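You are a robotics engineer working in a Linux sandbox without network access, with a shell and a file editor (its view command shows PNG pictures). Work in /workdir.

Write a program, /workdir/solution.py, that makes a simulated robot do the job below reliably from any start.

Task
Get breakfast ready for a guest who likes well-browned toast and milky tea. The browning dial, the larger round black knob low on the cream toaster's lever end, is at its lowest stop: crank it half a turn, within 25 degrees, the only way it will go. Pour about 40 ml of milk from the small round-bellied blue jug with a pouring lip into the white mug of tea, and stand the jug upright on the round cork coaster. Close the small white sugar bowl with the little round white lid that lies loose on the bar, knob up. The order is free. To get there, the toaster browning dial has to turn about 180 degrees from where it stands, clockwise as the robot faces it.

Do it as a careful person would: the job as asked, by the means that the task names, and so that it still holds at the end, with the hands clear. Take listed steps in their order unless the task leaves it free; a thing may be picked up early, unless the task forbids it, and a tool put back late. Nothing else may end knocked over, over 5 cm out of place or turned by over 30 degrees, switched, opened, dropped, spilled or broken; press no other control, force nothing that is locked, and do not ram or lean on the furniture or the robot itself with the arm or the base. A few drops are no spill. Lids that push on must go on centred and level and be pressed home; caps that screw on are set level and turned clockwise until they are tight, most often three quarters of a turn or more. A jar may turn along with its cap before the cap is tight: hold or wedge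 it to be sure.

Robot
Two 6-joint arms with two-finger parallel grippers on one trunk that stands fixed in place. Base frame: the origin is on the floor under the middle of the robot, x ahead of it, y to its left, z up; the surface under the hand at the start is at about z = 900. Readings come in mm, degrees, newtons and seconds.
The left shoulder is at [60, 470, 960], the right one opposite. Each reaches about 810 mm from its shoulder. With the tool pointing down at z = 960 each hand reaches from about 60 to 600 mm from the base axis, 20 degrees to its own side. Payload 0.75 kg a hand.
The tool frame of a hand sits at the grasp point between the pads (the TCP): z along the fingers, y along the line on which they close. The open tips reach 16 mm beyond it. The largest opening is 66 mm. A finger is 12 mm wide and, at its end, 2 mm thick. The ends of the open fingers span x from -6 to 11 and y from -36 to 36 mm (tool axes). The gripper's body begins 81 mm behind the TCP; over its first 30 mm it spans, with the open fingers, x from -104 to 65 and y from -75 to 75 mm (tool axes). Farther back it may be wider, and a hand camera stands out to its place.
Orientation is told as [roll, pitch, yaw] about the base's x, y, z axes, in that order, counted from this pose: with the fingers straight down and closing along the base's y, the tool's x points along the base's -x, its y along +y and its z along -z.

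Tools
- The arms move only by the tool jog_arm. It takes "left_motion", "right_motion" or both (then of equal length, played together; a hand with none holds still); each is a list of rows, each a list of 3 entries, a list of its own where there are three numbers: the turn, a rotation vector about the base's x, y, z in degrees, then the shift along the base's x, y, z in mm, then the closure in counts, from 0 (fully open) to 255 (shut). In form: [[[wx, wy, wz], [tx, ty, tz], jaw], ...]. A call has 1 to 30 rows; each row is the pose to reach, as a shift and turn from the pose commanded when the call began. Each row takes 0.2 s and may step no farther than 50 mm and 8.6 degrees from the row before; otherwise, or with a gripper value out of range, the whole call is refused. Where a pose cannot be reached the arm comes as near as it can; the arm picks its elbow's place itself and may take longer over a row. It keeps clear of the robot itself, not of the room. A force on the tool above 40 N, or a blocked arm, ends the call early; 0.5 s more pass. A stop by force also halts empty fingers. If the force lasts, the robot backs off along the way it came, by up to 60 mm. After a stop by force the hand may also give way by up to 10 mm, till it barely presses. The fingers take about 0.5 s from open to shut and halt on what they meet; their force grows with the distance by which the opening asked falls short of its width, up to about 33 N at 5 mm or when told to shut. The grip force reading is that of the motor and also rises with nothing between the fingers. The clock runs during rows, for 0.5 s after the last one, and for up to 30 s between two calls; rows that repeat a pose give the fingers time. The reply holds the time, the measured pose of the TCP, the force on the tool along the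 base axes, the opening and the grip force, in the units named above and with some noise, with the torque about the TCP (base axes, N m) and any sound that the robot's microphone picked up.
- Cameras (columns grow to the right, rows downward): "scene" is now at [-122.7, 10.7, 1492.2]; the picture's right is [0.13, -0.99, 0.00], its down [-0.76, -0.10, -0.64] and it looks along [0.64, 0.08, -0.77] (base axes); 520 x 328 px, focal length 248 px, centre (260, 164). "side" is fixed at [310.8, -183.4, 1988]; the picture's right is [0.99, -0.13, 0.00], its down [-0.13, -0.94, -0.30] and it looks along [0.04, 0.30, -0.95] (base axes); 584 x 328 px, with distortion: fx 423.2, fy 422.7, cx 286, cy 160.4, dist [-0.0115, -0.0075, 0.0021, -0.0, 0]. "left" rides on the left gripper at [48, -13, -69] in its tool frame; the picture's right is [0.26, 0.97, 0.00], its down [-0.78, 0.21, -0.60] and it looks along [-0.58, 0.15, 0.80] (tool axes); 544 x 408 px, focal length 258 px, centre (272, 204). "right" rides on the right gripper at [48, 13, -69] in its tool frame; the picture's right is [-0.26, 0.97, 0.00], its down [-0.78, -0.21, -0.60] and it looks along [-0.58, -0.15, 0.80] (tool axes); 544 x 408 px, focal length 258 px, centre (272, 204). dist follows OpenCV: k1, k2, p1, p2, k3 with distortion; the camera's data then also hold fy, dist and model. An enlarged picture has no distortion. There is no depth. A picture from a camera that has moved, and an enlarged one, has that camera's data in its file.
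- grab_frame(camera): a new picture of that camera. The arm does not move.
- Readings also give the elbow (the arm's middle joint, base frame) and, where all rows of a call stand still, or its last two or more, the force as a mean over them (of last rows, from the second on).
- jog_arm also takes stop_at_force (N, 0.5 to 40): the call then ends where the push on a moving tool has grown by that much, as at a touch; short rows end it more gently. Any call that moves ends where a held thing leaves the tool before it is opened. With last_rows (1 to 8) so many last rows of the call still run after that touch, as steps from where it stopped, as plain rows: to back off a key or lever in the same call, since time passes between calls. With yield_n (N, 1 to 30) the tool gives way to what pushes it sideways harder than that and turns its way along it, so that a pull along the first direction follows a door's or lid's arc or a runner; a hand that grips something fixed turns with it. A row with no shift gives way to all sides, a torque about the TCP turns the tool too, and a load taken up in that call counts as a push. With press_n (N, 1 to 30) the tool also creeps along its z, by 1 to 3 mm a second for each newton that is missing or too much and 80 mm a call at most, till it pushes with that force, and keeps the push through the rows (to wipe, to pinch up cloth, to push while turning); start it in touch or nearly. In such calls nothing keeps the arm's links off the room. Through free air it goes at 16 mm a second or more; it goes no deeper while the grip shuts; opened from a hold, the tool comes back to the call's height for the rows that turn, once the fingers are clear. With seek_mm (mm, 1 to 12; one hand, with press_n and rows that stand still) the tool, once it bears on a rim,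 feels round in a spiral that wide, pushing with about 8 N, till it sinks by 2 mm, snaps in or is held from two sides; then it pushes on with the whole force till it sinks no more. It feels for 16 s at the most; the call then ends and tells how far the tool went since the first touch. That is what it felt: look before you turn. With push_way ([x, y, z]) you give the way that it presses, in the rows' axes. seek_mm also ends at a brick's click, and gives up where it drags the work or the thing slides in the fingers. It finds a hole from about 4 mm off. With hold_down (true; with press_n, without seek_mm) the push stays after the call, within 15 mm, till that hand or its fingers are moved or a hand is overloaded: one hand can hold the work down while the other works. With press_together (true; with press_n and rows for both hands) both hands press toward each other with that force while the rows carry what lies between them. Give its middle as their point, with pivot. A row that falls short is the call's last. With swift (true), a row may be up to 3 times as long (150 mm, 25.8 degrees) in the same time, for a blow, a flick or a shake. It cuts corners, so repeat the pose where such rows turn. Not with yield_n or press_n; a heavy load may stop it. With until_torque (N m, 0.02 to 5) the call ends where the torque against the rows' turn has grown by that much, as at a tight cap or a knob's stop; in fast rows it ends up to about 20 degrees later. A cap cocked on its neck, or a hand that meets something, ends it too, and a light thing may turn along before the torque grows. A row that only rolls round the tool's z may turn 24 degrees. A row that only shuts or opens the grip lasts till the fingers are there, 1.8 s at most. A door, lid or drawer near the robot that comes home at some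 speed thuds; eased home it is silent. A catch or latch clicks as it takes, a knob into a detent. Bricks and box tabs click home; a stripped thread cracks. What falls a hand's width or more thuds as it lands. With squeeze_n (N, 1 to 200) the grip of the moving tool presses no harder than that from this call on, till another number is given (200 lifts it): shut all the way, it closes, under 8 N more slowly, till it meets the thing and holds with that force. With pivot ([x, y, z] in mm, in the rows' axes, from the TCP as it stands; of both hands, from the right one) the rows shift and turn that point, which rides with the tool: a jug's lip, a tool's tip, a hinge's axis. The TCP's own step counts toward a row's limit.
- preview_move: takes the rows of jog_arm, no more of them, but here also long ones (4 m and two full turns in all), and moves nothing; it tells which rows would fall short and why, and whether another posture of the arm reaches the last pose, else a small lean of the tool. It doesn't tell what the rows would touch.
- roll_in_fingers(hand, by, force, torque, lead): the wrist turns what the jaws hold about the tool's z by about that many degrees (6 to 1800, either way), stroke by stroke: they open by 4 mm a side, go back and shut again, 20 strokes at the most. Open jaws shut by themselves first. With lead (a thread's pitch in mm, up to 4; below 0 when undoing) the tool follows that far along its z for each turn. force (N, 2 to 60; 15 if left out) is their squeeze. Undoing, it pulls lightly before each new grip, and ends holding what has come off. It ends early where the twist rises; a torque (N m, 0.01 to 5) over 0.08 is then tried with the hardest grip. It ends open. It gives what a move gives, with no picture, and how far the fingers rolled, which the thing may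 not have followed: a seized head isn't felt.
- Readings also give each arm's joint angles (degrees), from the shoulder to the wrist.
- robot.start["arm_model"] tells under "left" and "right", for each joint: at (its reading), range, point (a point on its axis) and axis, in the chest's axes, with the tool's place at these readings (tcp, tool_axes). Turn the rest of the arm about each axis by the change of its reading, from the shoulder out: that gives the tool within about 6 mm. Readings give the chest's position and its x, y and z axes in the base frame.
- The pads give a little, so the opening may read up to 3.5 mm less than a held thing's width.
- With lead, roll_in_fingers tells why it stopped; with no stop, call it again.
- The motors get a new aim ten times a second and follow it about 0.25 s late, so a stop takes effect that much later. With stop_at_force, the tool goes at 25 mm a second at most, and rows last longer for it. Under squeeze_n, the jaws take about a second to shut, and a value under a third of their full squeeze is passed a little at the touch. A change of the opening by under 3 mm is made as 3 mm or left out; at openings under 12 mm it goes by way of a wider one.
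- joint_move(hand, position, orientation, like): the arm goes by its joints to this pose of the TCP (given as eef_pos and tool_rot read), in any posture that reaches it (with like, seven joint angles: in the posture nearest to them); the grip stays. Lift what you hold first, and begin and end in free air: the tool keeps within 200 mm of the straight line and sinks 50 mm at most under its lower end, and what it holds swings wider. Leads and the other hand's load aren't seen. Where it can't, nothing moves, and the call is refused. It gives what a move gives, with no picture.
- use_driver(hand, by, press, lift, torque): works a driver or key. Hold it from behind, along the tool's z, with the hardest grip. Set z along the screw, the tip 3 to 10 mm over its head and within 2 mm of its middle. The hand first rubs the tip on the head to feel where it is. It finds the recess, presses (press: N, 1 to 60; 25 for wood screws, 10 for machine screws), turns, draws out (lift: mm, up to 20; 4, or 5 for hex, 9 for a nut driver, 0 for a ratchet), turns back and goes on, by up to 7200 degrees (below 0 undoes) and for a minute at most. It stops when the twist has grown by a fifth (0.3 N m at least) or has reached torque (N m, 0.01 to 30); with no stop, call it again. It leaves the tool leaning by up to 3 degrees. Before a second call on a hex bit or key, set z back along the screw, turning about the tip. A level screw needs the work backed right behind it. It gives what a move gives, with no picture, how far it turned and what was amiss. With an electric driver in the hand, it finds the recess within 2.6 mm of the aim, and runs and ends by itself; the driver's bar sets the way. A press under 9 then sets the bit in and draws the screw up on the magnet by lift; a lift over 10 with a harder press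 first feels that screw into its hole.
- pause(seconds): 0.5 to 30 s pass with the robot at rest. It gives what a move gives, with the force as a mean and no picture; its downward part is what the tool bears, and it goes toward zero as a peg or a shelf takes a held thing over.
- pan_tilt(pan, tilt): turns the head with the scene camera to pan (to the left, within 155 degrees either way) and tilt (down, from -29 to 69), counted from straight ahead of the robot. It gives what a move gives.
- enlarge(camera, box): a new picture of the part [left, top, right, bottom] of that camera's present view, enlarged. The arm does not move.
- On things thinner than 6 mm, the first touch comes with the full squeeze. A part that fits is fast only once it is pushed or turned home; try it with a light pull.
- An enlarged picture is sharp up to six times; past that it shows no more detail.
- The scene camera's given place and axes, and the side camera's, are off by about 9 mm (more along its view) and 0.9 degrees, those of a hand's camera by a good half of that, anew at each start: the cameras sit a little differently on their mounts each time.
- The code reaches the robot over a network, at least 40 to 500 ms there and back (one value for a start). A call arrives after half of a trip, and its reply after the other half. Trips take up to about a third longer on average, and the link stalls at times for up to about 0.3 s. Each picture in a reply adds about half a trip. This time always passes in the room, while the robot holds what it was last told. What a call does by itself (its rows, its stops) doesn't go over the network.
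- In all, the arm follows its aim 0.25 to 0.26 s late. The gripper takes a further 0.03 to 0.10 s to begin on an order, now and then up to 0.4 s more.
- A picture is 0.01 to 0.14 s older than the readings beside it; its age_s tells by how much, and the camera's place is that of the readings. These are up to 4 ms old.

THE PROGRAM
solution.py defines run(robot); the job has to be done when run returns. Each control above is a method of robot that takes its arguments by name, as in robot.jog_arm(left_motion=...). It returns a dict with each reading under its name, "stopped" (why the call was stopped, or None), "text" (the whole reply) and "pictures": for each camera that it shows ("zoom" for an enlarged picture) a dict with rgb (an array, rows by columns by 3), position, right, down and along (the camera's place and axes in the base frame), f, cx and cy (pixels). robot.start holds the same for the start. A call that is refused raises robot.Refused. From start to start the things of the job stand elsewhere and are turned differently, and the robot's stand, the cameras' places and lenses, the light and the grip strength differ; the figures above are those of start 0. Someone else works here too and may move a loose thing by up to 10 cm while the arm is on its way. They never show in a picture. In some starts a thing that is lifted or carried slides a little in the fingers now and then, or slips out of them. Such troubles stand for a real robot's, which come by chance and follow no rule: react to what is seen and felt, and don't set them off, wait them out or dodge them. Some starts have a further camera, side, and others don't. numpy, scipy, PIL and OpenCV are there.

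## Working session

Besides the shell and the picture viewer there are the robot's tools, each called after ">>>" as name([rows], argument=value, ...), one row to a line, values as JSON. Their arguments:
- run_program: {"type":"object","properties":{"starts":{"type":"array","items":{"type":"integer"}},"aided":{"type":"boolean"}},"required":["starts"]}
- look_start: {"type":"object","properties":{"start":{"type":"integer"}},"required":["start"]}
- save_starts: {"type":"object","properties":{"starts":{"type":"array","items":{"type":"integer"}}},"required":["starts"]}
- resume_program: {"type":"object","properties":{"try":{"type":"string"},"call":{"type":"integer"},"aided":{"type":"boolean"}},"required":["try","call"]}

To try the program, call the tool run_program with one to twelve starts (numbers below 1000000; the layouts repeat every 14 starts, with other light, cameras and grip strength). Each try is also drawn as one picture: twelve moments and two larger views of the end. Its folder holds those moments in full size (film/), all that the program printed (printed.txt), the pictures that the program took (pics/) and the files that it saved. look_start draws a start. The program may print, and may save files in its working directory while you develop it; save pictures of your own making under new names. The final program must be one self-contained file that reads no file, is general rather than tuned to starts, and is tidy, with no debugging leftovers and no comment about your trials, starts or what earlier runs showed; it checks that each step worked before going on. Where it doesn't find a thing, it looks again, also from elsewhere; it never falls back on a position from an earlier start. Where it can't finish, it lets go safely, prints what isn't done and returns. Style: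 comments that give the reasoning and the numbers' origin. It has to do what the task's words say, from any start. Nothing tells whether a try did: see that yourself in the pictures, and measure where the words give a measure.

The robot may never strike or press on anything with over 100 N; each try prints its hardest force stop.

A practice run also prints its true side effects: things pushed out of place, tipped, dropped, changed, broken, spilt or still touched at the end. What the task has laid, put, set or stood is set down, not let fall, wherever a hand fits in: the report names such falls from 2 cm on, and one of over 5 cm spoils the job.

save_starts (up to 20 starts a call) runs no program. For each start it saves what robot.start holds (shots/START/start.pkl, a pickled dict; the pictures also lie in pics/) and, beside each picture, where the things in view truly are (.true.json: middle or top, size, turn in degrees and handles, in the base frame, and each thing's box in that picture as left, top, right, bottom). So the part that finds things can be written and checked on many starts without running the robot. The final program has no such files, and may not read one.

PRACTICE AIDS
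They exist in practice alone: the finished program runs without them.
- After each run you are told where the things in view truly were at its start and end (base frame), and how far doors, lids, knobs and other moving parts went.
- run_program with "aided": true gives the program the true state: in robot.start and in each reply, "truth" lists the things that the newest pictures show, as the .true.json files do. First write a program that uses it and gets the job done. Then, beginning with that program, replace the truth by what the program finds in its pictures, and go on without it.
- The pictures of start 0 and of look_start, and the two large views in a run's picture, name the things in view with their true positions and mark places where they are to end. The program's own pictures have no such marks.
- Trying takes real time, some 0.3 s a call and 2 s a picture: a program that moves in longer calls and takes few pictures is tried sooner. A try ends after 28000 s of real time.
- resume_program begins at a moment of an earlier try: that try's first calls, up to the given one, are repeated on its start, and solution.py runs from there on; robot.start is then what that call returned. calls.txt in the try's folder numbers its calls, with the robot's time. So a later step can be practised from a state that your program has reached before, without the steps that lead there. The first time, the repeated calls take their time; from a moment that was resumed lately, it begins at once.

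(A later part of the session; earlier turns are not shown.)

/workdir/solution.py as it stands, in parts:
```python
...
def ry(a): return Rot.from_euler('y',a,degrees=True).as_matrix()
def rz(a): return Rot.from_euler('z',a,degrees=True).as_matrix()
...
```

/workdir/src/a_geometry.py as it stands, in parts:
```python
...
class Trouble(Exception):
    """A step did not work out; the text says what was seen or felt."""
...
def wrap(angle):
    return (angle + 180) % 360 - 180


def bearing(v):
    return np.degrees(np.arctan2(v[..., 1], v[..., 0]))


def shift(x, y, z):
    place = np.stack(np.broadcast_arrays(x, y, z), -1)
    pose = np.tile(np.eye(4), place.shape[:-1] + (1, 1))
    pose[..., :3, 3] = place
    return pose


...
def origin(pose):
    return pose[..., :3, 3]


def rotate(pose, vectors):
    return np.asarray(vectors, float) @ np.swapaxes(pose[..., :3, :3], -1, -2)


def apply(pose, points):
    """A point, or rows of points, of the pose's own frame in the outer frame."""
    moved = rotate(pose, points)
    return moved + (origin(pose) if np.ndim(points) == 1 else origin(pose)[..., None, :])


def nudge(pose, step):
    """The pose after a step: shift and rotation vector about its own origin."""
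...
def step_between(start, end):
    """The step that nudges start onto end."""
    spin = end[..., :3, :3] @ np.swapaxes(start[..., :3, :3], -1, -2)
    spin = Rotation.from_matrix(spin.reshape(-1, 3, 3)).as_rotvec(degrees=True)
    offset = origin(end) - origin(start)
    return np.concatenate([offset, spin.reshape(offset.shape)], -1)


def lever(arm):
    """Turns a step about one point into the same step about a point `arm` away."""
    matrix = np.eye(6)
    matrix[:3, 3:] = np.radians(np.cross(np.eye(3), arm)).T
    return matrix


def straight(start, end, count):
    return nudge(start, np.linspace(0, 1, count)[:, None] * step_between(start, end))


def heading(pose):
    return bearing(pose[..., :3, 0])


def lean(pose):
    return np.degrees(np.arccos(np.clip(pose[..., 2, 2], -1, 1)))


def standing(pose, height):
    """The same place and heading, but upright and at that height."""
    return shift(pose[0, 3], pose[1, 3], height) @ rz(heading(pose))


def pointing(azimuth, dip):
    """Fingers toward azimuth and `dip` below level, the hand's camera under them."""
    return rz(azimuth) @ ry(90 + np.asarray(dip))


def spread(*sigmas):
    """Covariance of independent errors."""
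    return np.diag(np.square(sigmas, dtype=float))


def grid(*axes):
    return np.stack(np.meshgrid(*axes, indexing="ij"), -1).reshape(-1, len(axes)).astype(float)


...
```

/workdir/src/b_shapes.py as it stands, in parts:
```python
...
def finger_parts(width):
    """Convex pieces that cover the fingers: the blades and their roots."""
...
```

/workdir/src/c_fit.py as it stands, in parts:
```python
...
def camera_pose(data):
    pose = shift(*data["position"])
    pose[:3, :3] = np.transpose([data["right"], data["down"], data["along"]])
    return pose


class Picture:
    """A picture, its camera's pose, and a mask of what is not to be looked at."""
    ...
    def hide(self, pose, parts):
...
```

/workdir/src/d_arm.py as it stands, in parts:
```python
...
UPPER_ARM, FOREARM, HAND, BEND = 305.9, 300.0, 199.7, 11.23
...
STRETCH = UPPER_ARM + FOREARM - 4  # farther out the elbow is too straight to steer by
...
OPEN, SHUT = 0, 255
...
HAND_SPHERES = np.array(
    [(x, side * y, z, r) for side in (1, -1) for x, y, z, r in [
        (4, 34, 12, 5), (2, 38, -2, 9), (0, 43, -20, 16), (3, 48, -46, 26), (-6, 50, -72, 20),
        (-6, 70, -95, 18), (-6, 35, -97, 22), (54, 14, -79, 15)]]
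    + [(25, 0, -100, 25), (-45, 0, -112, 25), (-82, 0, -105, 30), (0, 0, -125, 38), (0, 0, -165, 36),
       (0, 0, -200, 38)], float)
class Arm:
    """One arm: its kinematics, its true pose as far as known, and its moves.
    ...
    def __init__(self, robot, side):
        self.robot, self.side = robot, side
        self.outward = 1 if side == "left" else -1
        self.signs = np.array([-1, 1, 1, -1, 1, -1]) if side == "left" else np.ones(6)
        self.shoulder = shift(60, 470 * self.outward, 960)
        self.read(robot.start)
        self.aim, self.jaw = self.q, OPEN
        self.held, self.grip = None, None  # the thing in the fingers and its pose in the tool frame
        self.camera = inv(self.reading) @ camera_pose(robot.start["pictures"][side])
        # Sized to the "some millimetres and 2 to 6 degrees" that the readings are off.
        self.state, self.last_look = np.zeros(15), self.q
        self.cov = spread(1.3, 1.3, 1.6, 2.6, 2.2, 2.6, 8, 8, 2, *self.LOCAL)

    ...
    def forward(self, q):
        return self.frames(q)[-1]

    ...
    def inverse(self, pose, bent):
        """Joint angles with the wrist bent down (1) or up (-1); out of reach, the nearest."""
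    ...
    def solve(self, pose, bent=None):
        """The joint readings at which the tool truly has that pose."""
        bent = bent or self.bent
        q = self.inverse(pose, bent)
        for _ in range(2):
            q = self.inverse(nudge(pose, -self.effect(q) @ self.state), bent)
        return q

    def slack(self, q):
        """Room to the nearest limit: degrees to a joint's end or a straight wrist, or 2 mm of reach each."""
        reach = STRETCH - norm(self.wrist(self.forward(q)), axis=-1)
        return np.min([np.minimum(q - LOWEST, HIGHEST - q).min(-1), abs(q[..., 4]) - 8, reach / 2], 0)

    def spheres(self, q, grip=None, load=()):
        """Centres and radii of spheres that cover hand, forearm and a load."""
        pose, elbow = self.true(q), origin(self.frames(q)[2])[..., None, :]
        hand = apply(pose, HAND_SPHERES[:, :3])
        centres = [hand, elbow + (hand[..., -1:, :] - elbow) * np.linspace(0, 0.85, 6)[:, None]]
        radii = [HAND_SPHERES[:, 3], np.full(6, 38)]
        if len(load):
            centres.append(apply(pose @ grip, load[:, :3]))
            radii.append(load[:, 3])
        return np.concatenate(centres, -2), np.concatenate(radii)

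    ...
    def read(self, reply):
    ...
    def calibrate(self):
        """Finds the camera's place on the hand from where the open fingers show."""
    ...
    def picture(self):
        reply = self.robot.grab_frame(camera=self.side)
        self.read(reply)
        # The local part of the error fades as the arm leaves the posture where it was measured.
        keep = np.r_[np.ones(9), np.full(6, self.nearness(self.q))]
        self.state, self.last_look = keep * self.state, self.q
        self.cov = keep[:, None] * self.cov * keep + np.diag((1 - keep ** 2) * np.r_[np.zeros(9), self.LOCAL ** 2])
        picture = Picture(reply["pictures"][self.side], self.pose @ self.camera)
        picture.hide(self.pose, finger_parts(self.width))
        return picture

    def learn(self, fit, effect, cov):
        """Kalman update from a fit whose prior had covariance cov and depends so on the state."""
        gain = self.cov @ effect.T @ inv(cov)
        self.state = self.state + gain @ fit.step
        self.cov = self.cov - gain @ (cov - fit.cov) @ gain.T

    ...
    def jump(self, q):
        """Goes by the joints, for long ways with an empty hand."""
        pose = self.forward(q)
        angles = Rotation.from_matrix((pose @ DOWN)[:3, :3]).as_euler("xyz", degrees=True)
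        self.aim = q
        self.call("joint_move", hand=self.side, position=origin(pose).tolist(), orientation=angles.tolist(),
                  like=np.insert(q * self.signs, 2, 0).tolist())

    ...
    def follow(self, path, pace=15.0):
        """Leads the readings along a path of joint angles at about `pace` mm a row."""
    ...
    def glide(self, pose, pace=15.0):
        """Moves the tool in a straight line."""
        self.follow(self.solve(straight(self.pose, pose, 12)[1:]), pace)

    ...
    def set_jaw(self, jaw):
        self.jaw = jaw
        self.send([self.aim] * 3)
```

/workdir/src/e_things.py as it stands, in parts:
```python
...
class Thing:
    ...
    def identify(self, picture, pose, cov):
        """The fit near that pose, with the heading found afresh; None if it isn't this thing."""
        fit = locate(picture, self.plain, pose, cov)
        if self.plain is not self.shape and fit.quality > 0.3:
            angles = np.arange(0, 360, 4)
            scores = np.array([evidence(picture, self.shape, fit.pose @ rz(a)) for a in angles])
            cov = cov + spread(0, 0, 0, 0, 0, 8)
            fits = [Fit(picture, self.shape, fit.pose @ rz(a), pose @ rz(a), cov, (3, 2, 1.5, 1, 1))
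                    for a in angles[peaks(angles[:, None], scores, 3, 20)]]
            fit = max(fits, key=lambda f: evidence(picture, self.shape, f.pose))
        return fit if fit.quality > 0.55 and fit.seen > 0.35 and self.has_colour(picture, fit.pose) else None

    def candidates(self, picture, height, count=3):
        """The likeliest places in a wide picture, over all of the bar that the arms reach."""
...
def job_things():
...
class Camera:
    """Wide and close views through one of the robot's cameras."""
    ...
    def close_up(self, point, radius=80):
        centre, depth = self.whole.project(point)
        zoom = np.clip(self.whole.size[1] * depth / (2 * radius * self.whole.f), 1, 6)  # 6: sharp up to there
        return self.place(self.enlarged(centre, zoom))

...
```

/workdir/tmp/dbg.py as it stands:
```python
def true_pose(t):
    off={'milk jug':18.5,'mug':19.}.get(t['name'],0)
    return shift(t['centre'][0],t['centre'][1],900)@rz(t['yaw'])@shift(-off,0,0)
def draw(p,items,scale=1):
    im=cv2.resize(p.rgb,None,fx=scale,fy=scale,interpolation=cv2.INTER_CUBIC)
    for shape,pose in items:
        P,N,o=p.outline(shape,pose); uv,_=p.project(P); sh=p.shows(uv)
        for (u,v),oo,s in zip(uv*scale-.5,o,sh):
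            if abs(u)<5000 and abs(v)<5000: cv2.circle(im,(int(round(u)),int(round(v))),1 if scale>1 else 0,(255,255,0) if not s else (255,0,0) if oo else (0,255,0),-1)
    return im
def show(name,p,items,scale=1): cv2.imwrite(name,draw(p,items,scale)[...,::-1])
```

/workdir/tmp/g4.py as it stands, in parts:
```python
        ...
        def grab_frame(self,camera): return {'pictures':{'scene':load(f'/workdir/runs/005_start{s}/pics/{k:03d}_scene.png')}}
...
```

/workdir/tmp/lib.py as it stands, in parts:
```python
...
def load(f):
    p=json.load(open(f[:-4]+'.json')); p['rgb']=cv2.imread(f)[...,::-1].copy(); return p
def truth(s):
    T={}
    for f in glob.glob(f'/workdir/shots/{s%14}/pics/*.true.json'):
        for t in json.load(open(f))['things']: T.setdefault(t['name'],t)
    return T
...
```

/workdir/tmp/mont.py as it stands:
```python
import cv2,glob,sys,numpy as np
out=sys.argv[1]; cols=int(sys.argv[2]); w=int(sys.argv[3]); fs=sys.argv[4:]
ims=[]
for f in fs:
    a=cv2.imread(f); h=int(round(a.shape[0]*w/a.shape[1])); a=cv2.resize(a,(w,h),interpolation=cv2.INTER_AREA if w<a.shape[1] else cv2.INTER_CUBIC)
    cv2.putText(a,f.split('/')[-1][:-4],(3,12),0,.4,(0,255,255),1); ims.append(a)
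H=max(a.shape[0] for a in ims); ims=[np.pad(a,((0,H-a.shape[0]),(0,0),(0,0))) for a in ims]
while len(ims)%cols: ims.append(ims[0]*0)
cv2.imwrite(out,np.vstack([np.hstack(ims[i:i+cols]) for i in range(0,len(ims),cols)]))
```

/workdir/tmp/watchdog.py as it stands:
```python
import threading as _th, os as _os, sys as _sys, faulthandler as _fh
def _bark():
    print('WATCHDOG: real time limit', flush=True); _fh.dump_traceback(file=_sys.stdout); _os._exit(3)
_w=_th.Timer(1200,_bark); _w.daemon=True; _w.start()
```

View /workdir/tmp/a.png

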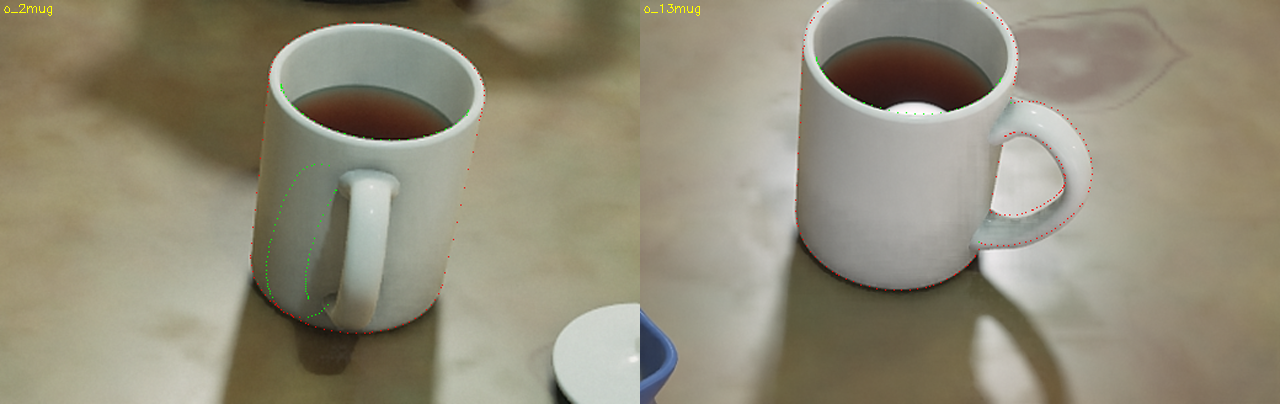

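```bash
cd /workdir; sed -i 's/angles = np.arange(0, 360, 4)/angles = np.arange(0, 360, 2.5)/; s/peaks(angles\[:, None\], scores, 3, 20)/peaks(angles[:, None], scores, 4, 15)/' src/e_things.py
cat > src/f_bar.py <<'E'
# ------------------------------------------------ the bar: map and ways across

def about(pose, point, cov):
    """The covariance of a pose whose errors are known about another point."""
    matrix = lever(origin(pose) - point)
    return matrix @ cov @ matrix.T


class Bar:
    """Keeps the map of the things, and takes the hands safely from place to place."""

    GAZE = (0, 42)  # pan and tilt at which the head sees all of the bar

    def __init__(self, robot):
        self.robot = robot
        self.arms = [Arm(robot, "left"), Arm(robot, "right")]
        self.things = job_things()
        self.mug, self.jug, self.bowl, self.toaster, self.lid, self.coaster = self.things
        self.head_fix, self.height_doubt = np.eye(4), 12.0  # the head camera is off by 9 mm and 0.9 degrees

    # Looking with the head

    def head_picture(self, data):
        picture = Picture(data, camera_pose(data) @ self.head_fix)
        corners = grid(*[(-0.8, 0.8)] * 3)
        for arm in self.arms:
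            centres, radii = arm.spheres(arm.q)
            picture.hide(np.eye(4), [c + r * corners for c, r in zip(centres[16:], radii[16:])])
            picture.hide(arm.pose, finger_parts(arm.width))
        return picture

    def head(self):
        return Camera(self.robot, "scene", self.head_picture)

    def screen(self, picture, thing, place):
        """Masks the other things that stand between the camera and that place."""
        for other in self.things:
            if other not in (thing, self.toaster, self.coaster) and other.pose is not None:
                nearer = norm(origin(other.pose)[:2] - picture.eye[:2]) < norm(place[:2] - picture.eye[:2]) - 30
                if nearer or any(arm.held is other for arm in self.arms):
                    picture.hide(other.pose, other.shape.parts)
        return picture

    def inspect(self, camera, thing, pose, doubt):
        """The thing's fit in a close-up of that place, or None."""
        picture = self.screen(camera.close_up(apply(pose, thing.shape.middle)), thing, origin(pose))
        return thing.identify(picture, pose, spread(doubt, doubt, self.height_doubt, 0.7, 0.7, 1.5))

    def search(self, camera, wide, thing):
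        fits = []
        for pose in thing.candidates(wide, COUNTER):
            fits += filter(None, [self.inspect(camera, thing, pose, max(6, self.height_doubt))])
            if fits and fits[-1].quality > 0.75:  # other things' outlines match far less
                break
        return max(fits, key=Fit.merit, default=None)

    def survey(self):
        """Finds all things, and levels the head camera by their standing on one plane."""
        camera = self.head()
        wide = camera.survey()
        fits = {thing: self.search(camera, wide, thing) for thing in self.things}
        fits = {thing: fit for thing, fit in fits.items() if fit}
        if len(fits) < 3:
            return
        # The camera's error as a step about its own place, from the heights that it gives.
        slope = np.array([lever(origin(fit.pose) - wide.eye)[2] for fit in fits.values()])
        miss = np.array([COUNTER - fit.pose[2, 3] for fit in fits.values()])
        cov = spread(9, 9, 12, 0.9, 0.9, 0.9)
        step = cov @ slope.T @ inv(slope @ cov @ slope.T + 2.0 ** 2 * np.eye(len(fits))) @ miss
        self.head_fix, self.height_doubt = inv(wide.pose) @ nudge(wide.pose, step), 1.5
        for thing, fit in fits.items():
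            thing.pose = nudge(wide.pose, step) @ inv(wide.pose) @ fit.pose
            # What is left of the height's error lies along the line of sight.
            ray = origin(thing.pose) - wide.eye
            thing.pose = standing(shift(*(ray * (COUNTER - thing.pose[2, 3]) / ray[2])) @ thing.pose, COUNTER)

    def find(self, thing):
        """Looks where the thing was, then all over the bar."""
        camera = self.head()
        height = COUNTER if thing.pose is None else thing.pose[2, 3]
        fit = thing.pose is not None and self.inspect(camera, thing, standing(thing.pose, height), 5)
        if not fit:
            fit, height = self.search(camera, camera.survey(), thing), COUNTER
        if not fit:
            raise Trouble(f"the {thing.name} is not to be seen")
        thing.pose = standing(fit.pose, height)

    # Looking with a hand

    def sight(self, arm, thing):
        """Fits the thing in the hand's picture; corrects the arm's error and the thing's place."""
        picture = self.screen(arm.picture(), thing, origin(thing.pose))
        effect = -lever(origin(thing.pose) - origin(arm.pose)) @ arm.effect(arm.q)
        own = spread(thing.doubt, thing.doubt, 0.5, 0.3, 0.3, 2 if thing.plain is not thing.shape else 0.7)
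        cov = effect @ arm.cov @ effect.T + own
        fit = locate(picture, thing.shape, thing.pose, cov)
        if fit.quality < 0.45 or fit.seen < 0.15 or fit.surprise > 6:
            return None
        relative = inv(arm.pose) @ fit.pose
        arm.learn(fit, effect, cov)
        # What the arm's error doesn't explain is the thing's own.
        middle = apply(arm.pose @ relative, thing.shape.middle)
        thing.pose = standing(arm.pose @ relative, thing.pose[2, 3])
        thing.pose[:2, 3] += (middle - apply(thing.pose, thing.shape.middle))[:2]
        return picture

    def check_grip(self, arm):
        """Measures how the held thing sits in the fingers now."""
        picture, expected = arm.picture(), arm.pose @ arm.grip
        fit = locate(picture, arm.held.shape, expected, about(expected, origin(arm.pose), spread(2, 2, 2, 3, 3, 3)))
        if fit.quality < 0.4:
            raise Trouble(f"the {arm.held.name} is not in the fingers as it was")
        arm.held.pose, arm.grip = fit.pose, inv(arm.pose) @ fit.pose

    # Keeping clear

    def clearance(self, arm, q, grip=None, load=None, ignore=()):
        """The least distance of hand, forearm and load from the things on the bar."""
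        centres, radii = arm.spheres(q, grip, load.spheres if load else ())
        hand = len(HAND_SPHERES)
        least = (centres[..., :hand, 2] - radii[:hand] - COUNTER).min(-1)
        known = [thing for thing in self.things if thing.pose is not None]
        blocks = [(thing.pose, block) for thing in known if thing not in ignore and thing is not load
                  for block in thing.blocks]
        # Behind the job's things stand kettle, teapot and the like: stay out, or 260 mm above.
        back = max(thing.pose[0, 3] for thing in known) + 115
        blocks.append((shift(back, 0, COUNTER), (500, 0, 500, 1500, 0, 260)))
        for pose, (x, y, half_x, half_y, corner, height) in blocks:
            local = (centres - origin(pose)) @ pose[:3, :3]
            aside = norm(np.maximum(abs(local[..., :2] - (x, y)) - (half_x, half_y), 0), axis=-1) - corner
            above = local[..., 2] - height
            distance = np.where((aside > 0) & (above > 0), np.hypot(aside, above), np.maximum(aside, above))
            least = np.minimum(least, (distance - radii).min(-1))
        return least

    def travel(self, arm, goal, bent=1):
        """Goes up, across and down to that tool pose, no higher than it takes to keep clear."""
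        start, routes = arm.pose, []
        for height in (0, 1050, 1110, 1160, 1210, 1260):
            first, last = arm.raised(start, height), arm.raised(goal, height)
            up, down = arm.solve(straight(start, first, 12)), arm.solve(straight(last, goal, 12), bent)
            across = arm.solve(arm.sweep(first, last)) if arm.held else np.linspace(up[-1], down[0], 40)
            path = np.vstack([up, across, down])
            clear = self.clearance(arm, path, arm.grip, arm.held)
            # Only next to its ends may the way be as narrow as they are.
            tool = origin(arm.forward(path))
            wanted = np.minimum.reduce([np.full(len(path), 30)] + [
                clear[end] - 3 + 0.1 * norm(tool - tool[end], axis=1) for end in (0, -1)])
            if abs(np.diff(path, axis=0)).max() < 45:  # no joint has to swing round through its end
                routes.append((min(0, (clear - wanted).min()), -height, up, across, down))
        shortfall, _, up, across, down = max(routes, key=lambda route: route[:2], default=(-99,) * 5)
        if shortfall < -15:
            raise Trouble(f"there is no clear way for the {arm.side} arm")
        if arm.held:
            arm.follow(np.vstack([up, across, down]))
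        else:
            arm.follow(up, 30)
            arm.jump(down[0])
            arm.follow(down, 25)

    def park(self, arm):
        """High up and out to the side, where the arm hides nothing from the head."""
        rest = shift(290, 520 * arm.outward, 1215) @ pointing(10 * arm.outward, 70)
        if norm(origin(arm.pose) - origin(rest)) < 40:
            return
        if any(thing.pose is not None for thing in self.things):
            self.travel(arm, rest)
        else:
            arm.jump(arm.solve(rest, 1))


E
python3 - <<'E'
s=open('/workdir/src/d_arm.py').read()
s=s.replace('''    def spheres(self''','''    def raised(self, pose, height):
        """The pose lifted to at least that height, and drawn in as far as the reach asks."""
        pose = shift(0, 0, max(0, height - pose[2, 3])) @ pose
        wrist = self.wrist(pose)
        most = np.sqrt(max((STRETCH - 15) ** 2 - wrist[2] ** 2, 1))
        return shift(*(wrist[:2] * min(0, most / norm(wrist[:2]) - 1)), 0) @ pose

    def sweep(self, start, end, count=40):
        """Poses from start to end on an arc about the shoulder; an upright load stays upright."""
        ends, rests = [], []
        for pose in (start, end):
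            wrist, azimuth = self.wrist(pose), bearing(pose[:3, 2])
            ends.append([bearing(wrist), norm(wrist[:2]), wrist[2], wrap(azimuth - bearing(wrist))])
            rests.append(rz(-azimuth) @ shift(*-origin(pose)) @ pose)
        swing, out, up, aside = np.linspace(*ends, count).T
        return self.shoulder @ rz(swing) @ shift(out, 0, up) @ rz(aside) @ straight(*rests, count) @ shift(0, 0, HAND)

    def spheres(self''')
open('/workdir/src/d_arm.py','w').write(s)
E
cat > src/g_milk.py <<'E'
# -------------------------------------------------------------------- milk

class Hold:
    """A way for one arm to take the jug by its neck.

    The belly (75 mm) is wider than the hand opens, the neck (58 mm) is not. The
    fingers dip by `dip` and point `aside` degrees off the way that the lip points.
    """

    NECK = 89  # up here the flat pads bear on both sides of the waist, so the jug can't swing

    def __init__(self, arm, dip, aside):
        self.arm, self.dip, self.aside = arm, dip, aside
        self.tool = shift(0, 0, self.NECK) @ pointing(180 + aside, dip) @ shift(-3, 0, -2)  # in the jug's frame
        self.grip = inv(self.tool)
        self.way = pointing(180 + aside, min(dip, 38))[:3, 2]  # just steep enough to pass over the handle
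        self.pours = abs(aside) < 90  # from the lip's side the hand would be in the mug's way

    def before(self, distance):
        return shift(*(-distance * self.way)) @ self.tool


# Dips and angles at which the fingers pass handle and lip by 3 mm or more.
HOLDS = [(dip, side * aside) for dip, asides in ((55, (0, 25, 48, 140, 180)), (45, (0, 25, 47, 140, 160)),
                                                 (35, (0, 30, 140, 180)), (25, (0, 22)))
         for aside in asides for side in ((1, -1) if aside % 180 else (1,))]
LIP = np.array([-39.0, 0, 100])
DRY_TILT = 42  # the jug would have to hold 180 ml, two thirds of its fill, to run at this tilt


def pouring(mug, azimuth, skew, tilt):
    """The jug's pose when tilted toward `azimuth`, with its lip `skew` degrees off that way.

    The lip is 14 mm short of the mug's middle, since the stream runs forward,
    and so high that the jug's shoulder passes the rim by 10 mm.
    """
    height = MUG.height + np.interp(tilt, (30, 40, 50, 60, 70), (62, 42, 29, 19, 16))
    return shift(*origin(mug)) @ rz(azimuth) @ shift(-14, 0, height) @ ry(tilt) @ rz(180 + skew) @ shift(*-LIP)


class Milk:
    """Pours the milk and stands the jug on the coaster, changing the hold where it must.

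    Choices are compared by their ease: the least room to any limit of the arm or
    to any thing, in degrees or steps of about 2 mm.
    """

    AMPLE = 20  # more room than this is no better

    def __init__(self, bar):
        self.bar, self.jug = bar, bar.jug
        self.holds = [Hold(arm, *angles) for arm in bar.arms for angles in HOLDS]
        self.poured = 0.0

    def ease(self, hold, tools, ignore=()):
        q = hold.arm.solve(tools, 1)
        ease = np.minimum(hold.arm.slack(q), self.AMPLE)
        fine = ease > 0
        ease[fine] = np.minimum(ease[fine], self.bar.clearance(hold.arm, q[fine], hold.grip, self.jug, ignore) / 1.5)
        return ease

    def ease_at(self, hold, places):
        """Of taking or leaving the jug at each of these poses."""
        tools = np.stack([places @ pose for pose in (hold.tool, hold.before(60), shift(0, 0, 25) @ hold.tool)])
        return self.ease(hold, tools, [self.bar.coaster]).min(0) - 0.1 * max(0, 45 - hold.dip)

    def best_pour(self, hold):
        """Ease, azimuth and skew of the best way to pour with this hold.

        Tilting a little beside the lip turns the fingers outward and so gains
        reach; up to 30 degrees the lip is still the rim's lowest point.
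        """
        if not hold.pours:
            return -99, 0, 0
        azimuth, skew = grid(np.arange(0, 360, 10), np.sign(hold.aside) * np.array([0, 10, 20, 28])).T
        jugs = np.stack([pouring(self.bar.mug.pose, azimuth, skew, tilt) for tilt in (DRY_TILT, 55, 68, 82)])
        ease = self.ease(hold, jugs @ hold.tool, [self.bar.mug]).min(0)
        ease = np.minimum(ease, self.over_handle(jugs).min(0)) - 0.2 * abs(skew)
        best = ease.argmax()
        return ease[best], azimuth[best], skew[best]

    def over_handle(self, jugs):
        """Ease of the tilted jug above the mug's handle."""
        handle = apply(self.bar.mug.pose, [(46, 0, 78), (58, 0, 77), (68, 0, 66)])
        centres = apply(jugs, self.jug.spheres[:, :3])
        apart = norm(centres[..., None, :] - handle, axis=-1).min(-1) - self.jug.spheres[:, 3] - 8
        return apart.min(-1) / 1.5 + 4

    def take(self, hold):
        bar, arm, jug = self.bar, hold.arm, self.jug
        # The first look is from far enough for the arm's whole error.
        bar.travel(arm, arm.raised(jug.pose @ shift(0, 0, 15) @ hold.before(110), 0))
        for distance in (50, 0):
            if not bar.sight(arm, jug):
                raise Trouble("the jug is not where it was")
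            arm.glide(jug.pose @ hold.before(distance), 12)
            arm.settle(jug.pose @ hold.before(distance))
            if distance:
                bar.sight(arm, jug)
                arm.settle(jug.pose @ hold.before(distance))
        if not bar.sight(arm, jug):
            raise Trouble("the jug is not between the fingers")
        arm.settle(jug.pose @ hold.tool)
        arm.set_jaw(SHUT)
        if not 52 < arm.width < 63:
            raise Trouble(f"the fingers closed to {arm.width} mm, not on the jug's neck")
        arm.held, arm.grip = jug, inv(arm.pose) @ jug.pose
        bar.check_grip(arm)
        arm.glide(shift(0, 0, 20) @ arm.pose, 8)
        bar.check_grip(arm)

    def leave(self, hold, place):
        bar, arm, jug = self.bar, hold.arm, self.jug
        bar.travel(arm, shift(0, 0, 25) @ place @ inv(arm.grip))
        bar.check_grip(arm)
        arm.settle(shift(0, 0, 25) @ place @ inv(arm.grip))
        arm.glide(shift(0, 0, -3) @ place @ inv(arm.grip), 5)
        arm.set_jaw(OPEN)
        jug.pose, arm.held = place, None
        arm.glide(shift(*rotate(place, -70 * hold.way)) @ arm.pose, 10)


E
cat > tmp/dev.py <<'E'
import pickle, time
np.set_printoptions(suppress=True,linewidth=220,precision=1)
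LOG=[]
class Spy:
    def __init__(s,r): s.r=r; s.start=r.start; s.Refused=r.Refused; s.n=0; s.t=0; s.truth={}
    def __getattr__(s,name):
        def f(**k):
            r=getattr(s.r,name)(**k); s.n+=1; s.t=r.get('t',s.t)
            for t in r.get('truth') or []: s.truth[t['name']]=t
            if r.get('stopped'): print(s.n,'STOPPED',r['stopped'])
            if 'heard' in r['text'] or 'sound' in r['text']: print(s.n,[l for l in r['text'].split('\n') if 'heard' in l or 'sound' in l])
            LOG.append(('call',s.n,name,k,{a:b for a,b in r.items() if a not in('pictures',)})); return r
        return f
SPY=None
_locate=locate
def locate(picture,shape,prior,cov):
    f=_locate(picture,shape,prior,cov)
    name=[k for k in ('JUG','MUG','BOWL','LID','COASTER','PANEL') if globals()[k] is shape]
    LOG.append(('fit',SPY.n,name[0] if name else 'plain',dict(f=picture.f,cx=picture.centre[0],cy=picture.centre[1]),picture.pose,np.packbits(picture.hidden),prior,cov,f.pose,f.quality))
    if name and (picture.f<400 or VERBOSE):
        print(SPY.n,'fit',name[0],'q%.2f s%.2f z%.1f'%(f.quality,f.seen,f.surprise),f.step)
        show(f'fit_{SPY.n:03d}_{name[0]}.jpg',picture,[(shape,f.pose)])
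    return f
VERBOSE=False
_settle=Arm.settle
def settle(self,pose,point=(0,0,0),within=1.0):
    e0=apply(inv(pose),apply(self.pose,point))-point; n=SPY.n; _settle(self,pose,point,within)
    print(SPY.n,'settle',e0,'->',apply(inv(pose),apply(self.pose,point))-point,step_between(pose,self.pose)[3:],'calls',SPY.n-n,'F',self.force,'w',self.width)
Arm.settle=settle
def devrun(robot,body):
    global SPY
    SPY=Spy(robot); t=time.time()
    try: body(SPY)
    finally: pickle.dump(LOG,open('log.pkl','wb')); print('calls',SPY.n,'robot t',SPY.t,'real',round(time.time()-t))
E
cat > tmp/x1.py <<'E'
def body(robot):
    bar=Bar(robot)
    for arm in bar.arms: print(arm.calibrate(),end=' '); bar.park(arm)
    robot.pan_tilt(pan=0,tilt=42); bar.survey()
    for t in bar.things: print(t.name,None if t.pose is None else (origin(t.pose)[:2],round(heading(t.pose))),end=' ')
    m=Milk(bar); jug=bar.jug
    opts=[(min(m.ease_at(h,jug.pose[None])[0],m.best_pour(h)[0]),i) for i,h in enumerate(m.holds)]
    e,i=max(opts); h=m.holds[i]; arm=h.arm; _,az,sk=m.best_pour(h); print('\nplan',e,arm.side,h.dip,h.aside,az,sk)
    if e<0: return
    home=jug.pose.copy(); m.take(h); print('grip vs plan',step_between(h.grip,arm.grip),arm.width)
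    tool=lambda T: pouring(bar.mug.pose,az,sk,T)@inv(arm.grip)
    up=rz(bearing(tool(DRY_TILT)[:3,2])-bearing(inv(arm.grip)[:3,2]))@inv(arm.grip)
    up=shift(*(arm.wrist(tool(DRY_TILT))-arm.wrist(up)))@up; up=arm.raised(up,COUNTER+115+Hold.NECK)
    bar.travel(arm,up); bar.check_grip(arm); print('grip vs plan',step_between(h.grip,arm.grip),arm.width)
    c=bar.head(); c.close_up(apply(bar.mug.pose,[0,0,100]),130); arm.picture()
    path=arm.solve(arm.sweep(arm.pose,tool(DRY_TILT))); print('clear',bar.clearance(arm,path,arm.grip,jug).min(),arm.slack(path).min())
    arm.follow(path,10); bar.check_grip(arm); print('grip vs plan',step_between(h.grip,arm.grip),arm.width)
    bar.sight(arm,bar.mug); arm.settle(tool(DRY_TILT),apply(arm.grip,LIP))
    for T in (42,48,52,55,58,61,64,66):
        arm.follow(arm.solve(np.array([tool(t) for t in np.linspace(lean(arm.pose@arm.grip),T,5)[1:]])),5)
        robot.pause(seconds=1); p=arm.picture(); n=robot.n; c.close_up(apply(bar.mug.pose,[0,0,100]),90)
        J=arm.pose@arm.grip; LOG.append(('pour',n,p.pose,arm.pose,arm.grip,bar.mug.pose,arm.width,bar.head_fix)); print(n,'T',T,round(lean(J),1),apply(J,LIP)-apply(pouring(bar.mug.pose,az,sk,T),LIP),arm.width)
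    arm.follow(arm.solve(np.array([tool(t) for t in np.linspace(T,DRY_TILT,8)])),10); bar.check_grip(arm); print('grip vs plan',step_between(h.grip,arm.grip),arm.width)
    arm.follow(arm.solve(arm.sweep(arm.pose,up)),10)
    places=shift(*apply(bar.coaster.pose,[0,0,6]))@rz(np.arange(0,360,15)); E=m.ease_at(h,places)
    m.leave(h,places[E.argmax()] if E.max()>3 else home); bar.park(arm); bar.find(jug); c.close_up(apply(bar.mug.pose,[0,0,70]))
def run(robot): devrun(robot,body)
E
cat > build.sh <<'E'
#!/bin/bash
# dev build: ./build.sh tmp/xN.py
cd /workdir; cat tmp/watchdog.py src/[a-y]_*.py tmp/dbg.py tmp/dev.py "$@" > solution.py; python3 -m py_compile solution.py
E
chmod +x build.sh; ./build.sh tmp/x1.py
```

```text
(no output)
```

>>> run_program(starts=[0,2], aided=true)

```text
start 0: the program crashed; ended at 19 s after 22 calls; force stops 0; side effects: none; picture: runs/007_start0/film.png
truly, at the start (base frame, mm): sugar bowl lid middle [525.0, -84.0, 918.0], turned -172.0 degrees; sugar bowl middle [348.0, -21.0, 932.0], turned 54.0 degrees; toaster browning dial middle [582.0, 350.0, 938.0], turned to 0.0 degrees (shut 0.0, open 250.0); milk jug middle [361.0, 245.0, 950.0], turned 147.0 degrees; mug middle [495.0, 50.0, 947.0], turned 116.0 degrees; coaster middle [386.0, 408.0, 903.0], turned -71.0 degrees; slice of bread middle [439.0, -430.0, 913.0]; side plate middle [440.0, -430.0, 910.0], turned -90.0 degrees; tealight middle [610.0, -510.0, 908.0], turned -90.0 degrees; toaster cancel button middle [585.0, 410.0, 938.0], slid to -0.0 (shut 0.0, open 2.0)
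truly, at the end (base frame, mm): sugar bowl lid middle [525.0, -84.0, 918.0], turned -172.0 degrees; sugar bowl middle [348.0, -21.0, 932.0], turned 54.0 degrees; toaster browning dial middle [582.0, 350.0, 938.0], turned to 0.0 degrees (shut 0.0, open 250.0); milk jug middle [361.0, 245.0, 950.0], turned 147.0 degrees; mug middle [495.0, 50.0, 947.0], turned 116.0 degrees; coaster middle [386.0, 408.0, 903.0], turned -71.0 degrees; slice of bread middle [439.0, -430.0, 913.0]; side plate middle [440.0, -430.0, 910.0], turned -90.0 degrees; toaster cancel button middle [585.0, 410.0, 938.0], slid to -0.0 (shut 0.0, open 2.0); toaster lever middle [691.0, 380.0, 1026.0], slid to -0.0 (shut 0.0, open 76.0); top bar drawer middle [519.0, 420.0, 758.0], slid to 0.0 (shut 0.0, open 390.0); tealight middle [610.0, -510.0, 908.0], turned -90.0 degrees
truly, parts that move: toaster browning dial turns from 0 (shut) to 250 (open) degrees: 0 at the start, 0 to 0 on the way, 0 at the end; toaster cancel button slides from 0 (shut) to 2 (open) mm: -0 at the start, -0 to -0 on the way, -0 at the end; toaster lever slides from 0 (shut) to 76 (open) mm: -0 at the start, -0 to -0 on the way, -0 at the end; top bar drawer slides from 0 (shut) to 390 (open) mm: 0 at the start, 0 to 0 on the way, 0 at the end
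True True mug (array([506.6,  36.7]), 116) jug (array([384.4, 237.8]), 147) sugar bowl (array([351.6, -16.9]), 0) toaster (array([596.9, 351.6]), -1) lid (array([525.6, -80.3]), 0) coaster (array([397.4, 411.3]), 0) 
plan 18.0 left 45 47 220.0 10.0
calls 22 robot t 18.4 real 31
Traceback (most recent call last):
  File "solution.py", line 1229, in run
    def run(robot): devrun(robot,body)
                    ~~~~~~^^^^^^^^^^^^
  File "solution.py", line 1201, in devrun
    try: body(SPY)
         ~~~~^^^^^
  File "solution.py", line 1212, in body
    home=jug.pose.copy(); m.take(h); print('grip vs plan',step_between(h.grip,arm.grip),arm.width)
                          ~~~~~~^^^
  File "solution.py", line 1129, in take
    if not bar.sight(arm, jug):
           ~~~~~~~~~^^^^^^^^^^
  File "solution.py", line 956, in sight
    picture = self.screen(arm.picture(), thing, origin(thing.pose))
                          ~~~~~~~~~~~^^
  File "solution.py", line 668, in picture
    self.read(reply)
    ~~~~~~~~~^^^^^^^
  File "solution.py", line 643, in read
    self.reading = shift(*reply[self.side + "_eef_pos"])
                          ~~~~~^^^^^^^^^^^^^^^^^^^^^^^^
KeyError: 'left_eef_pos'

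start 2: the program crashed; ended at 27 s after 21 calls; force stops 0; side effects: none; picture: runs/007_start2/film.png
truly, at the start (base frame, mm): sugar bowl lid middle [529.0, -284.0, 918.0], turned 165.0 degrees; sugar bowl middle [339.0, -270.0, 932.0], turned -90.0 degrees; toaster browning dial middle [532.0, 150.0, 938.0], turned to 0.0 degrees (shut 0.0, open 250.0); milk jug middle [361.0, -109.0, 950.0], turned -55.0 degrees; mug middle [579.0, -174.0, 947.0], turned 170.0 degrees; coaster middle [322.0, 200.0, 903.0], turned 148.0 degrees
truly, at the end (base frame, mm): sugar bowl lid middle [529.0, -284.0, 918.0], turned 165.0 degrees; sugar bowl middle [339.0, -270.0, 932.0], turned -90.0 degrees; toaster browning dial middle [532.0, 150.0, 938.0], turned to 0.0 degrees (shut 0.0, open 250.0); milk jug middle [361.0, -109.0, 950.0], turned -55.0 degrees; mug middle [579.0, -174.0, 947.0], turned 170.0 degrees; coaster middle [322.0, 200.0, 903.0], turned 148.0 degrees; teaspoon middle [615.0, -440.0, 907.0], turned -82.0 degrees
truly, parts that move: toaster browning dial turns from 0 (shut) to 250 (open) degrees: 0 at the start, 0 to 0 on the way, 0 at the end
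True True mug (array([ 592.3, -177.1]), 170) jug (array([351.6, -94.4]), -55) sugar bowl (array([ 337.5, -268.4]), 0) toaster (array([538.7, 148.4]), 0) lid (array([ 523.2, -282.3]), 0) coaster (array([326.5, 199.7]), 0) 
plan 18.0 right 45 -47 110.0 -10.0
calls 21 robot t 26.0 real 38
Traceback (most recent call last):
  File "solution.py", line 1229, in run
    def run(robot): devrun(robot,body)
                    ~~~~~~^^^^^^^^^^^^
  File "solution.py", line 1201, in devrun
    try: body(SPY)
         ~~~~^^^^^
  File "solution.py", line 1212, in body
    home=jug.pose.copy(); m.take(h); print('grip vs plan',step_between(h.grip,arm.grip),arm.width)
                          ~~~~~~^^^
  File "solution.py", line 1129, in take
    if not bar.sight(arm, jug):
           ~~~~~~~~~^^^^^^^^^^
  File "solution.py", line 956, in sight
    picture = self.screen(arm.picture(), thing, origin(thing.pose))
                          ~~~~~~~~~~~^^
  File "solution.py", line 668, in picture
    self.read(reply)
    ~~~~~~~~~^^^^^^^
  File "solution.py", line 643, in read
    self.reading = shift(*reply[self.side + "_eef_pos"])
                          ~~~~~^^^^^^^^^^^^^^^^^^^^^^^^
KeyError: 'right_eef_pos'
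```

```bash
cd /workdir; python3 - <<'E'
s=open('/workdir/src/d_arm.py').read()
s=s.replace('''        reply = self.robot.grab_frame(camera=self.side)
        self.read(reply)
''','''        data = self.robot.grab_frame(camera=self.side)["pictures"][self.side]
        self.reading = camera_pose(data) @ inv(self.mount)  # the arm may have crept since its last reply
        self.q = self.inverse(self.reading, self.bent)
''').replace('Picture(reply["pictures"][self.side], self.pose @ self.camera)','Picture(data, self.pose @ self.camera)')
s=s.replace('''        self.camera = inv(self.reading) @ camera_pose(robot.start["pictures"][side])
''','''        self.mount = inv(self.reading) @ camera_pose(robot.start["pictures"][side])  # the camera's given place
        self.camera = self.mount
''')
open('/workdir/src/d_arm.py','w').write(s)
E
wc -l src/*; ./build.sh tmp/x1.py
```

```text
  143 src/a_geometry.py
  176 src/b_shapes.py
  186 src/c_fit.py
  259 src/d_arm.py
   98 src/e_things.py
  171 src/f_bar.py
  122 src/g_milk.py
 1155 total
```

>>> run_program(starts=[0], aided=true)

```text
start 0: the program ran to its end; ended at 116 s after 99 calls; force stops 0; side effects: mug white tipped; spilled 240 ml or g; mug white was pushed out of place; something was spilt; picture: runs/008_start0/film.png
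truly, at the start (base frame, mm): sugar bowl lid middle [525.0, -84.0, 918.0], turned -172.0 degrees; sugar bowl middle [348.0, -21.0, 932.0], turned 54.0 degrees; toaster browning dial middle [582.0, 350.0, 938.0], turned to 0.0 degrees (shut 0.0, open 250.0); milk jug middle [361.0, 245.0, 950.0], turned 147.0 degrees; mug middle [495.0, 50.0, 947.0], turned 116.0 degrees; coaster middle [386.0, 408.0, 903.0], turned -71.0 degrees; slice of bread middle [439.0, -430.0, 913.0]; side plate middle [440.0, -430.0, 910.0], turned -90.0 degrees; tealight middle [610.0, -510.0, 908.0], turned -90.0 degrees; toaster cancel button middle [585.0, 410.0, 938.0], slid to -0.0 (shut 0.0, open 2.0)
truly, at the end (base frame, mm): sugar bowl lid middle [525.0, -84.0, 918.0], turned -172.0 degrees; sugar bowl middle [348.0, -21.0, 932.0], turned 54.0 degrees; toaster browning dial middle [582.0, 350.0, 938.0], turned to 0.0 degrees (shut 0.0, open 250.0); milk jug middle [409.0, 420.0, 956.0], turned 32.0 degrees; mug middle [504.0, 49.0, 931.0], turned 126.0 degrees; coaster middle [387.0, 408.0, 903.0], turned -71.0 degrees; slice of bread middle [439.0, -430.0, 913.0]; side plate middle [440.0, -430.0, 910.0], turned -90.0 degrees; tealight middle [610.0, -510.0, 908.0], turned -90.0 degrees
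truly, parts that move: toaster browning dial turns from 0 (shut) to 250 (open) degrees: 0 at the start, 0 to 0 on the way, 0 at the end; toaster cancel button slides from 0 (shut) to 2 (open) mm: -0 at the start, -0 to -0 on the way, -0 at the end; toaster lever slides from 0 (shut) to 76 (open) mm: -0 at the start, -0 to -0 on the way, -0 at the end; top bar drawer slides from 0 (shut) to 390 (open) mm: 0 at the start, 0 to 0 on the way, 0 at the end; dial turns from 0 (shut) to 355 (open) degrees: 0 at the start, 0 to 0 on the way, 0 at the end; kettle switch turns from 0 (shut) to 14 (open) degrees: 0 at the start, 0 to 0 on the way, 0 at the end; kettle lid turns from 0 (shut) to 82 (open) degrees: -0 at the start, -0 to -0 on the way, -0 at the end
True True mug (array([506.9,  36.7]), 116) jug (array([384.7, 237.8]), 147) sugar bowl (array([352., -17.]), 0) toaster (array([597.2, 351.6]), -1) lid (array([525.9, -80.4]), 0) coaster (array([397.6, 411.2]), 0) 
plan 18.0 left 45 47 220.0 10.0
22 fit JUG q0.86 s0.90 z2.1 [ 6.1 -4.2 12.3  3.  -3.  -2. ]
23 settle [-0.3  0.2  1.5] -> [-0.3  0.2  1.5] [ 0.1 -0.3 -0.2] calls 0 F [-1.2 -3.   7.5] w 65.9
24 fit JUG q0.93 s0.84 z0.6 [-0.6  0.5  0.  -0.1  0.3 -0.5]
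24 settle [-0.4 -0.8  1.8] -> [-0.4 -0.8  1.8] [ 0.2 -0.5  0.4] calls 0 F [-1.2 -3.   7.5] w 65.9
25 fit JUG q0.93 s0.84 z0.3 [-0.2 -0.  -0.1 -0.1  0.1 -0.1]
28 settle [ 1.6 -0.6  0.9] -> [-0.1 -0.5  2.6] [ 0.4 -0.3 -0.1] calls 2 F [ 0.5 -4.5  5. ] w 65.9
29 fit JUG q0.94 s0.58 z0.3 [-0.5  0.2  0.  -0.   0.1 -0.4]
31 settle [-0.9 -0.8  3. ] -> [ 0.5 -0.1 -0.1] [-0.3 -0.5 -0.1] calls 2 F [ 5.4 -7.5 -3.4] w 65.9
33 fit JUG q0.95 s0.53 z0.3 [-0.6 -0.1 -0.3 -0.1  0.1  0.2]
35 fit JUG q0.96 s0.53 z0.1 [ 0.6  0.1 -0.   0.1 -0.4 -0. ]
grip vs plan [ 0.9  0.9 -0.1 -0.5  0.2  0.1] 59.4
37 fit JUG q0.92 s0.54 z0.2 [-0.3 -0.1 -0.1 -0.2  0.2 -0.5]
grip vs plan [ 1.1  0.6 -0.1  0.1  0.3  0.2] 59.4
clear -3.729678579461577 13.481170882523315
43 fit JUG q0.89 s0.57 z3.4 [  1.4 -12.5  -4.   -8.2  -0.3  -4.3]
grip vs plan [-9.3 -0.4  7.9 -0.7 -8.9 -0.8] 58.9
44 fit MUG q0.11 s0.29 z0.3 [ 1.1 -0.1  1.  -0.1 -0.1  0.3]
49 settle [-1.4  3.1 -7.5] -> [ 0.5  1.3 -0.8] [ 0.2 -0.2 -0.3] calls 5 F [ 16.  -13.   11.9] w 58.9
52 T 42 42.4 [ 0.7 -0.   1.3] 58.9
56 T 48 48.2 [-1.2 -1.1 -0.5] 58.9
60 T 52 51.9 [0.9 0.4 2.6] 58.9
64 T 55 54.9 [-0.7 -1.6  5.1] 58.9
68 T 58 58.6 [3.1 1.9 6. ] 58.9
72 T 61 62.3 [6.4 4.2 6.3] 58.9
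76 T 64 65.3 [1.4 0.  7.2] 58.9
80 T 66 67.3 [4.5 2.8 6.3] 58.9
83 fit JUG q0.89 s0.55 z1.5 [ 1.1 -4.2 -1.6 -2.8  0.4 -2.7]
grip vs plan [-13.2  -0.1  10.6  -0.2 -12.7  -0.1] 58.9
88 fit JUG q0.90 s0.55 z0.2 [ 0.5  0.3 -0.3  0.2 -0.3  0.1]
90 settle [-2.4 -0.9 -3.1] -> [0.8 0.2 0.5] [-0.7  0.3 -0. ] calls 2 F [-12.9  -1.7  -7. ] w 58.9
calls 99 robot t 114.5 real 567
```

```bash
cd /workdir/runs/008_start0; ls pics | grep png | tr '\n' ' '; python3 ../../tmp/mont.py ../../tmp/a.png 3 500 fit_022_JUG.jpg fit_029_JUG.jpg fit_037_JUG.jpg pics/039_zoom.png fit_043_JUG.jpg pics/053_zoom.png; sed -n 34,48p calls.txt | cut -c1-150
```

```text
000_left.png 000_right.png 000_scene.png 000_side.png 001_left.png 003_right.png 006_scene.png 007_zoom.png 008_zoom.png 009_zoom.png 010_zoom.png 011_zoom.png 012_zoom.png 014_zoom.png 015_zoom.png 016_zoom.png 017_zoom.png 018_zoom.png 019_zoom.png 024_left.png 027_left.png 028_left.png 032_left.png 037_left.png 039_left.png 042_left.png 043_scene.png 044_zoom.png 045_left.png 049_left.png 050_left.png 060_left.png 061_zoom.png 064_left.png 065_zoom.png 069_left.png 070_zoom.png 074_left.png 075_zoom.png 078_left.png 079_zoom.png 083_left.png 084_zoom.png 088_left.png 089_zoom.png 092_left.png 093_zoom.png 096_left.png 103_left.png 114_scene.png 115_zoom.png 116_zoom.png 34 30.6 s jog_arm
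35 30.6 s grab_frame
36 37.1 s jog_arm
37 37.2 s grab_frame
38 37.5 s grab_frame
39 37.6 s enlarge
40 37.7 s grab_frame
41 44.3 s jog_arm
42 47.1 s jog_arm
43 47.2 s grab_frame
44 47.4 s grab_frame
45 49.4 s jog_arm
46 50.2 s jog_arm
47 51.0 s jog_arm
48 51.8 s jog_arm[ WARN:0@0.018] global loadsave.cpp:275 findDecoder imread_('pics/039_zoom.png'): can't open/read file: check file path/integrity
Traceback (most recent call last):
  File "/workdir/runs/008_start0/../../tmp/mont.py", line 5, in <module>
    a=cv2.imread(f); h=int(round(a.shape[0]*w/a.shape[1])); a=cv2.resize(a,(w,h),interpolation=cv2.INTER_AREA if w<a.shape[1] else cv2.INTER_CUBIC)
                                 ^^^^^^^
AttributeError: 'NoneType' object has no attribute 'shape'
```

View /workdir/tmp/a.png

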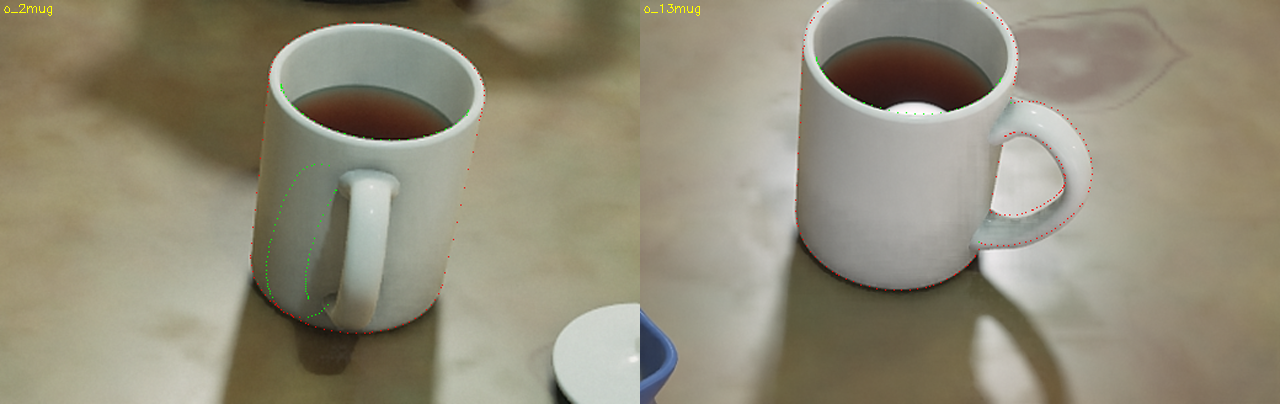

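```bash
cd /workdir/runs/008_start0; sed -i '1a import os; os.path.exists(sys.argv[1]) and os.remove(sys.argv[1])' ../../tmp/mont.py; head -3 ../../tmp/mont.py; python3 ../../tmp/mont.py ../../tmp/a.png 3 500 fit_022_JUG.jpg fit_029_JUG.jpg fit_037_JUG.jpg pics/044_zoom.png fit_043_JUG.jpg pics/061_zoom.png
```

```text
import cv2,glob,sys,numpy as np
import os; os.path.exists(sys.argv[1]) and os.remove(sys.argv[1])
out=sys.argv[1]; cols=int(sys.argv[2]); w=int(sys.argv[3]); fs=sys.argv[4:]
```

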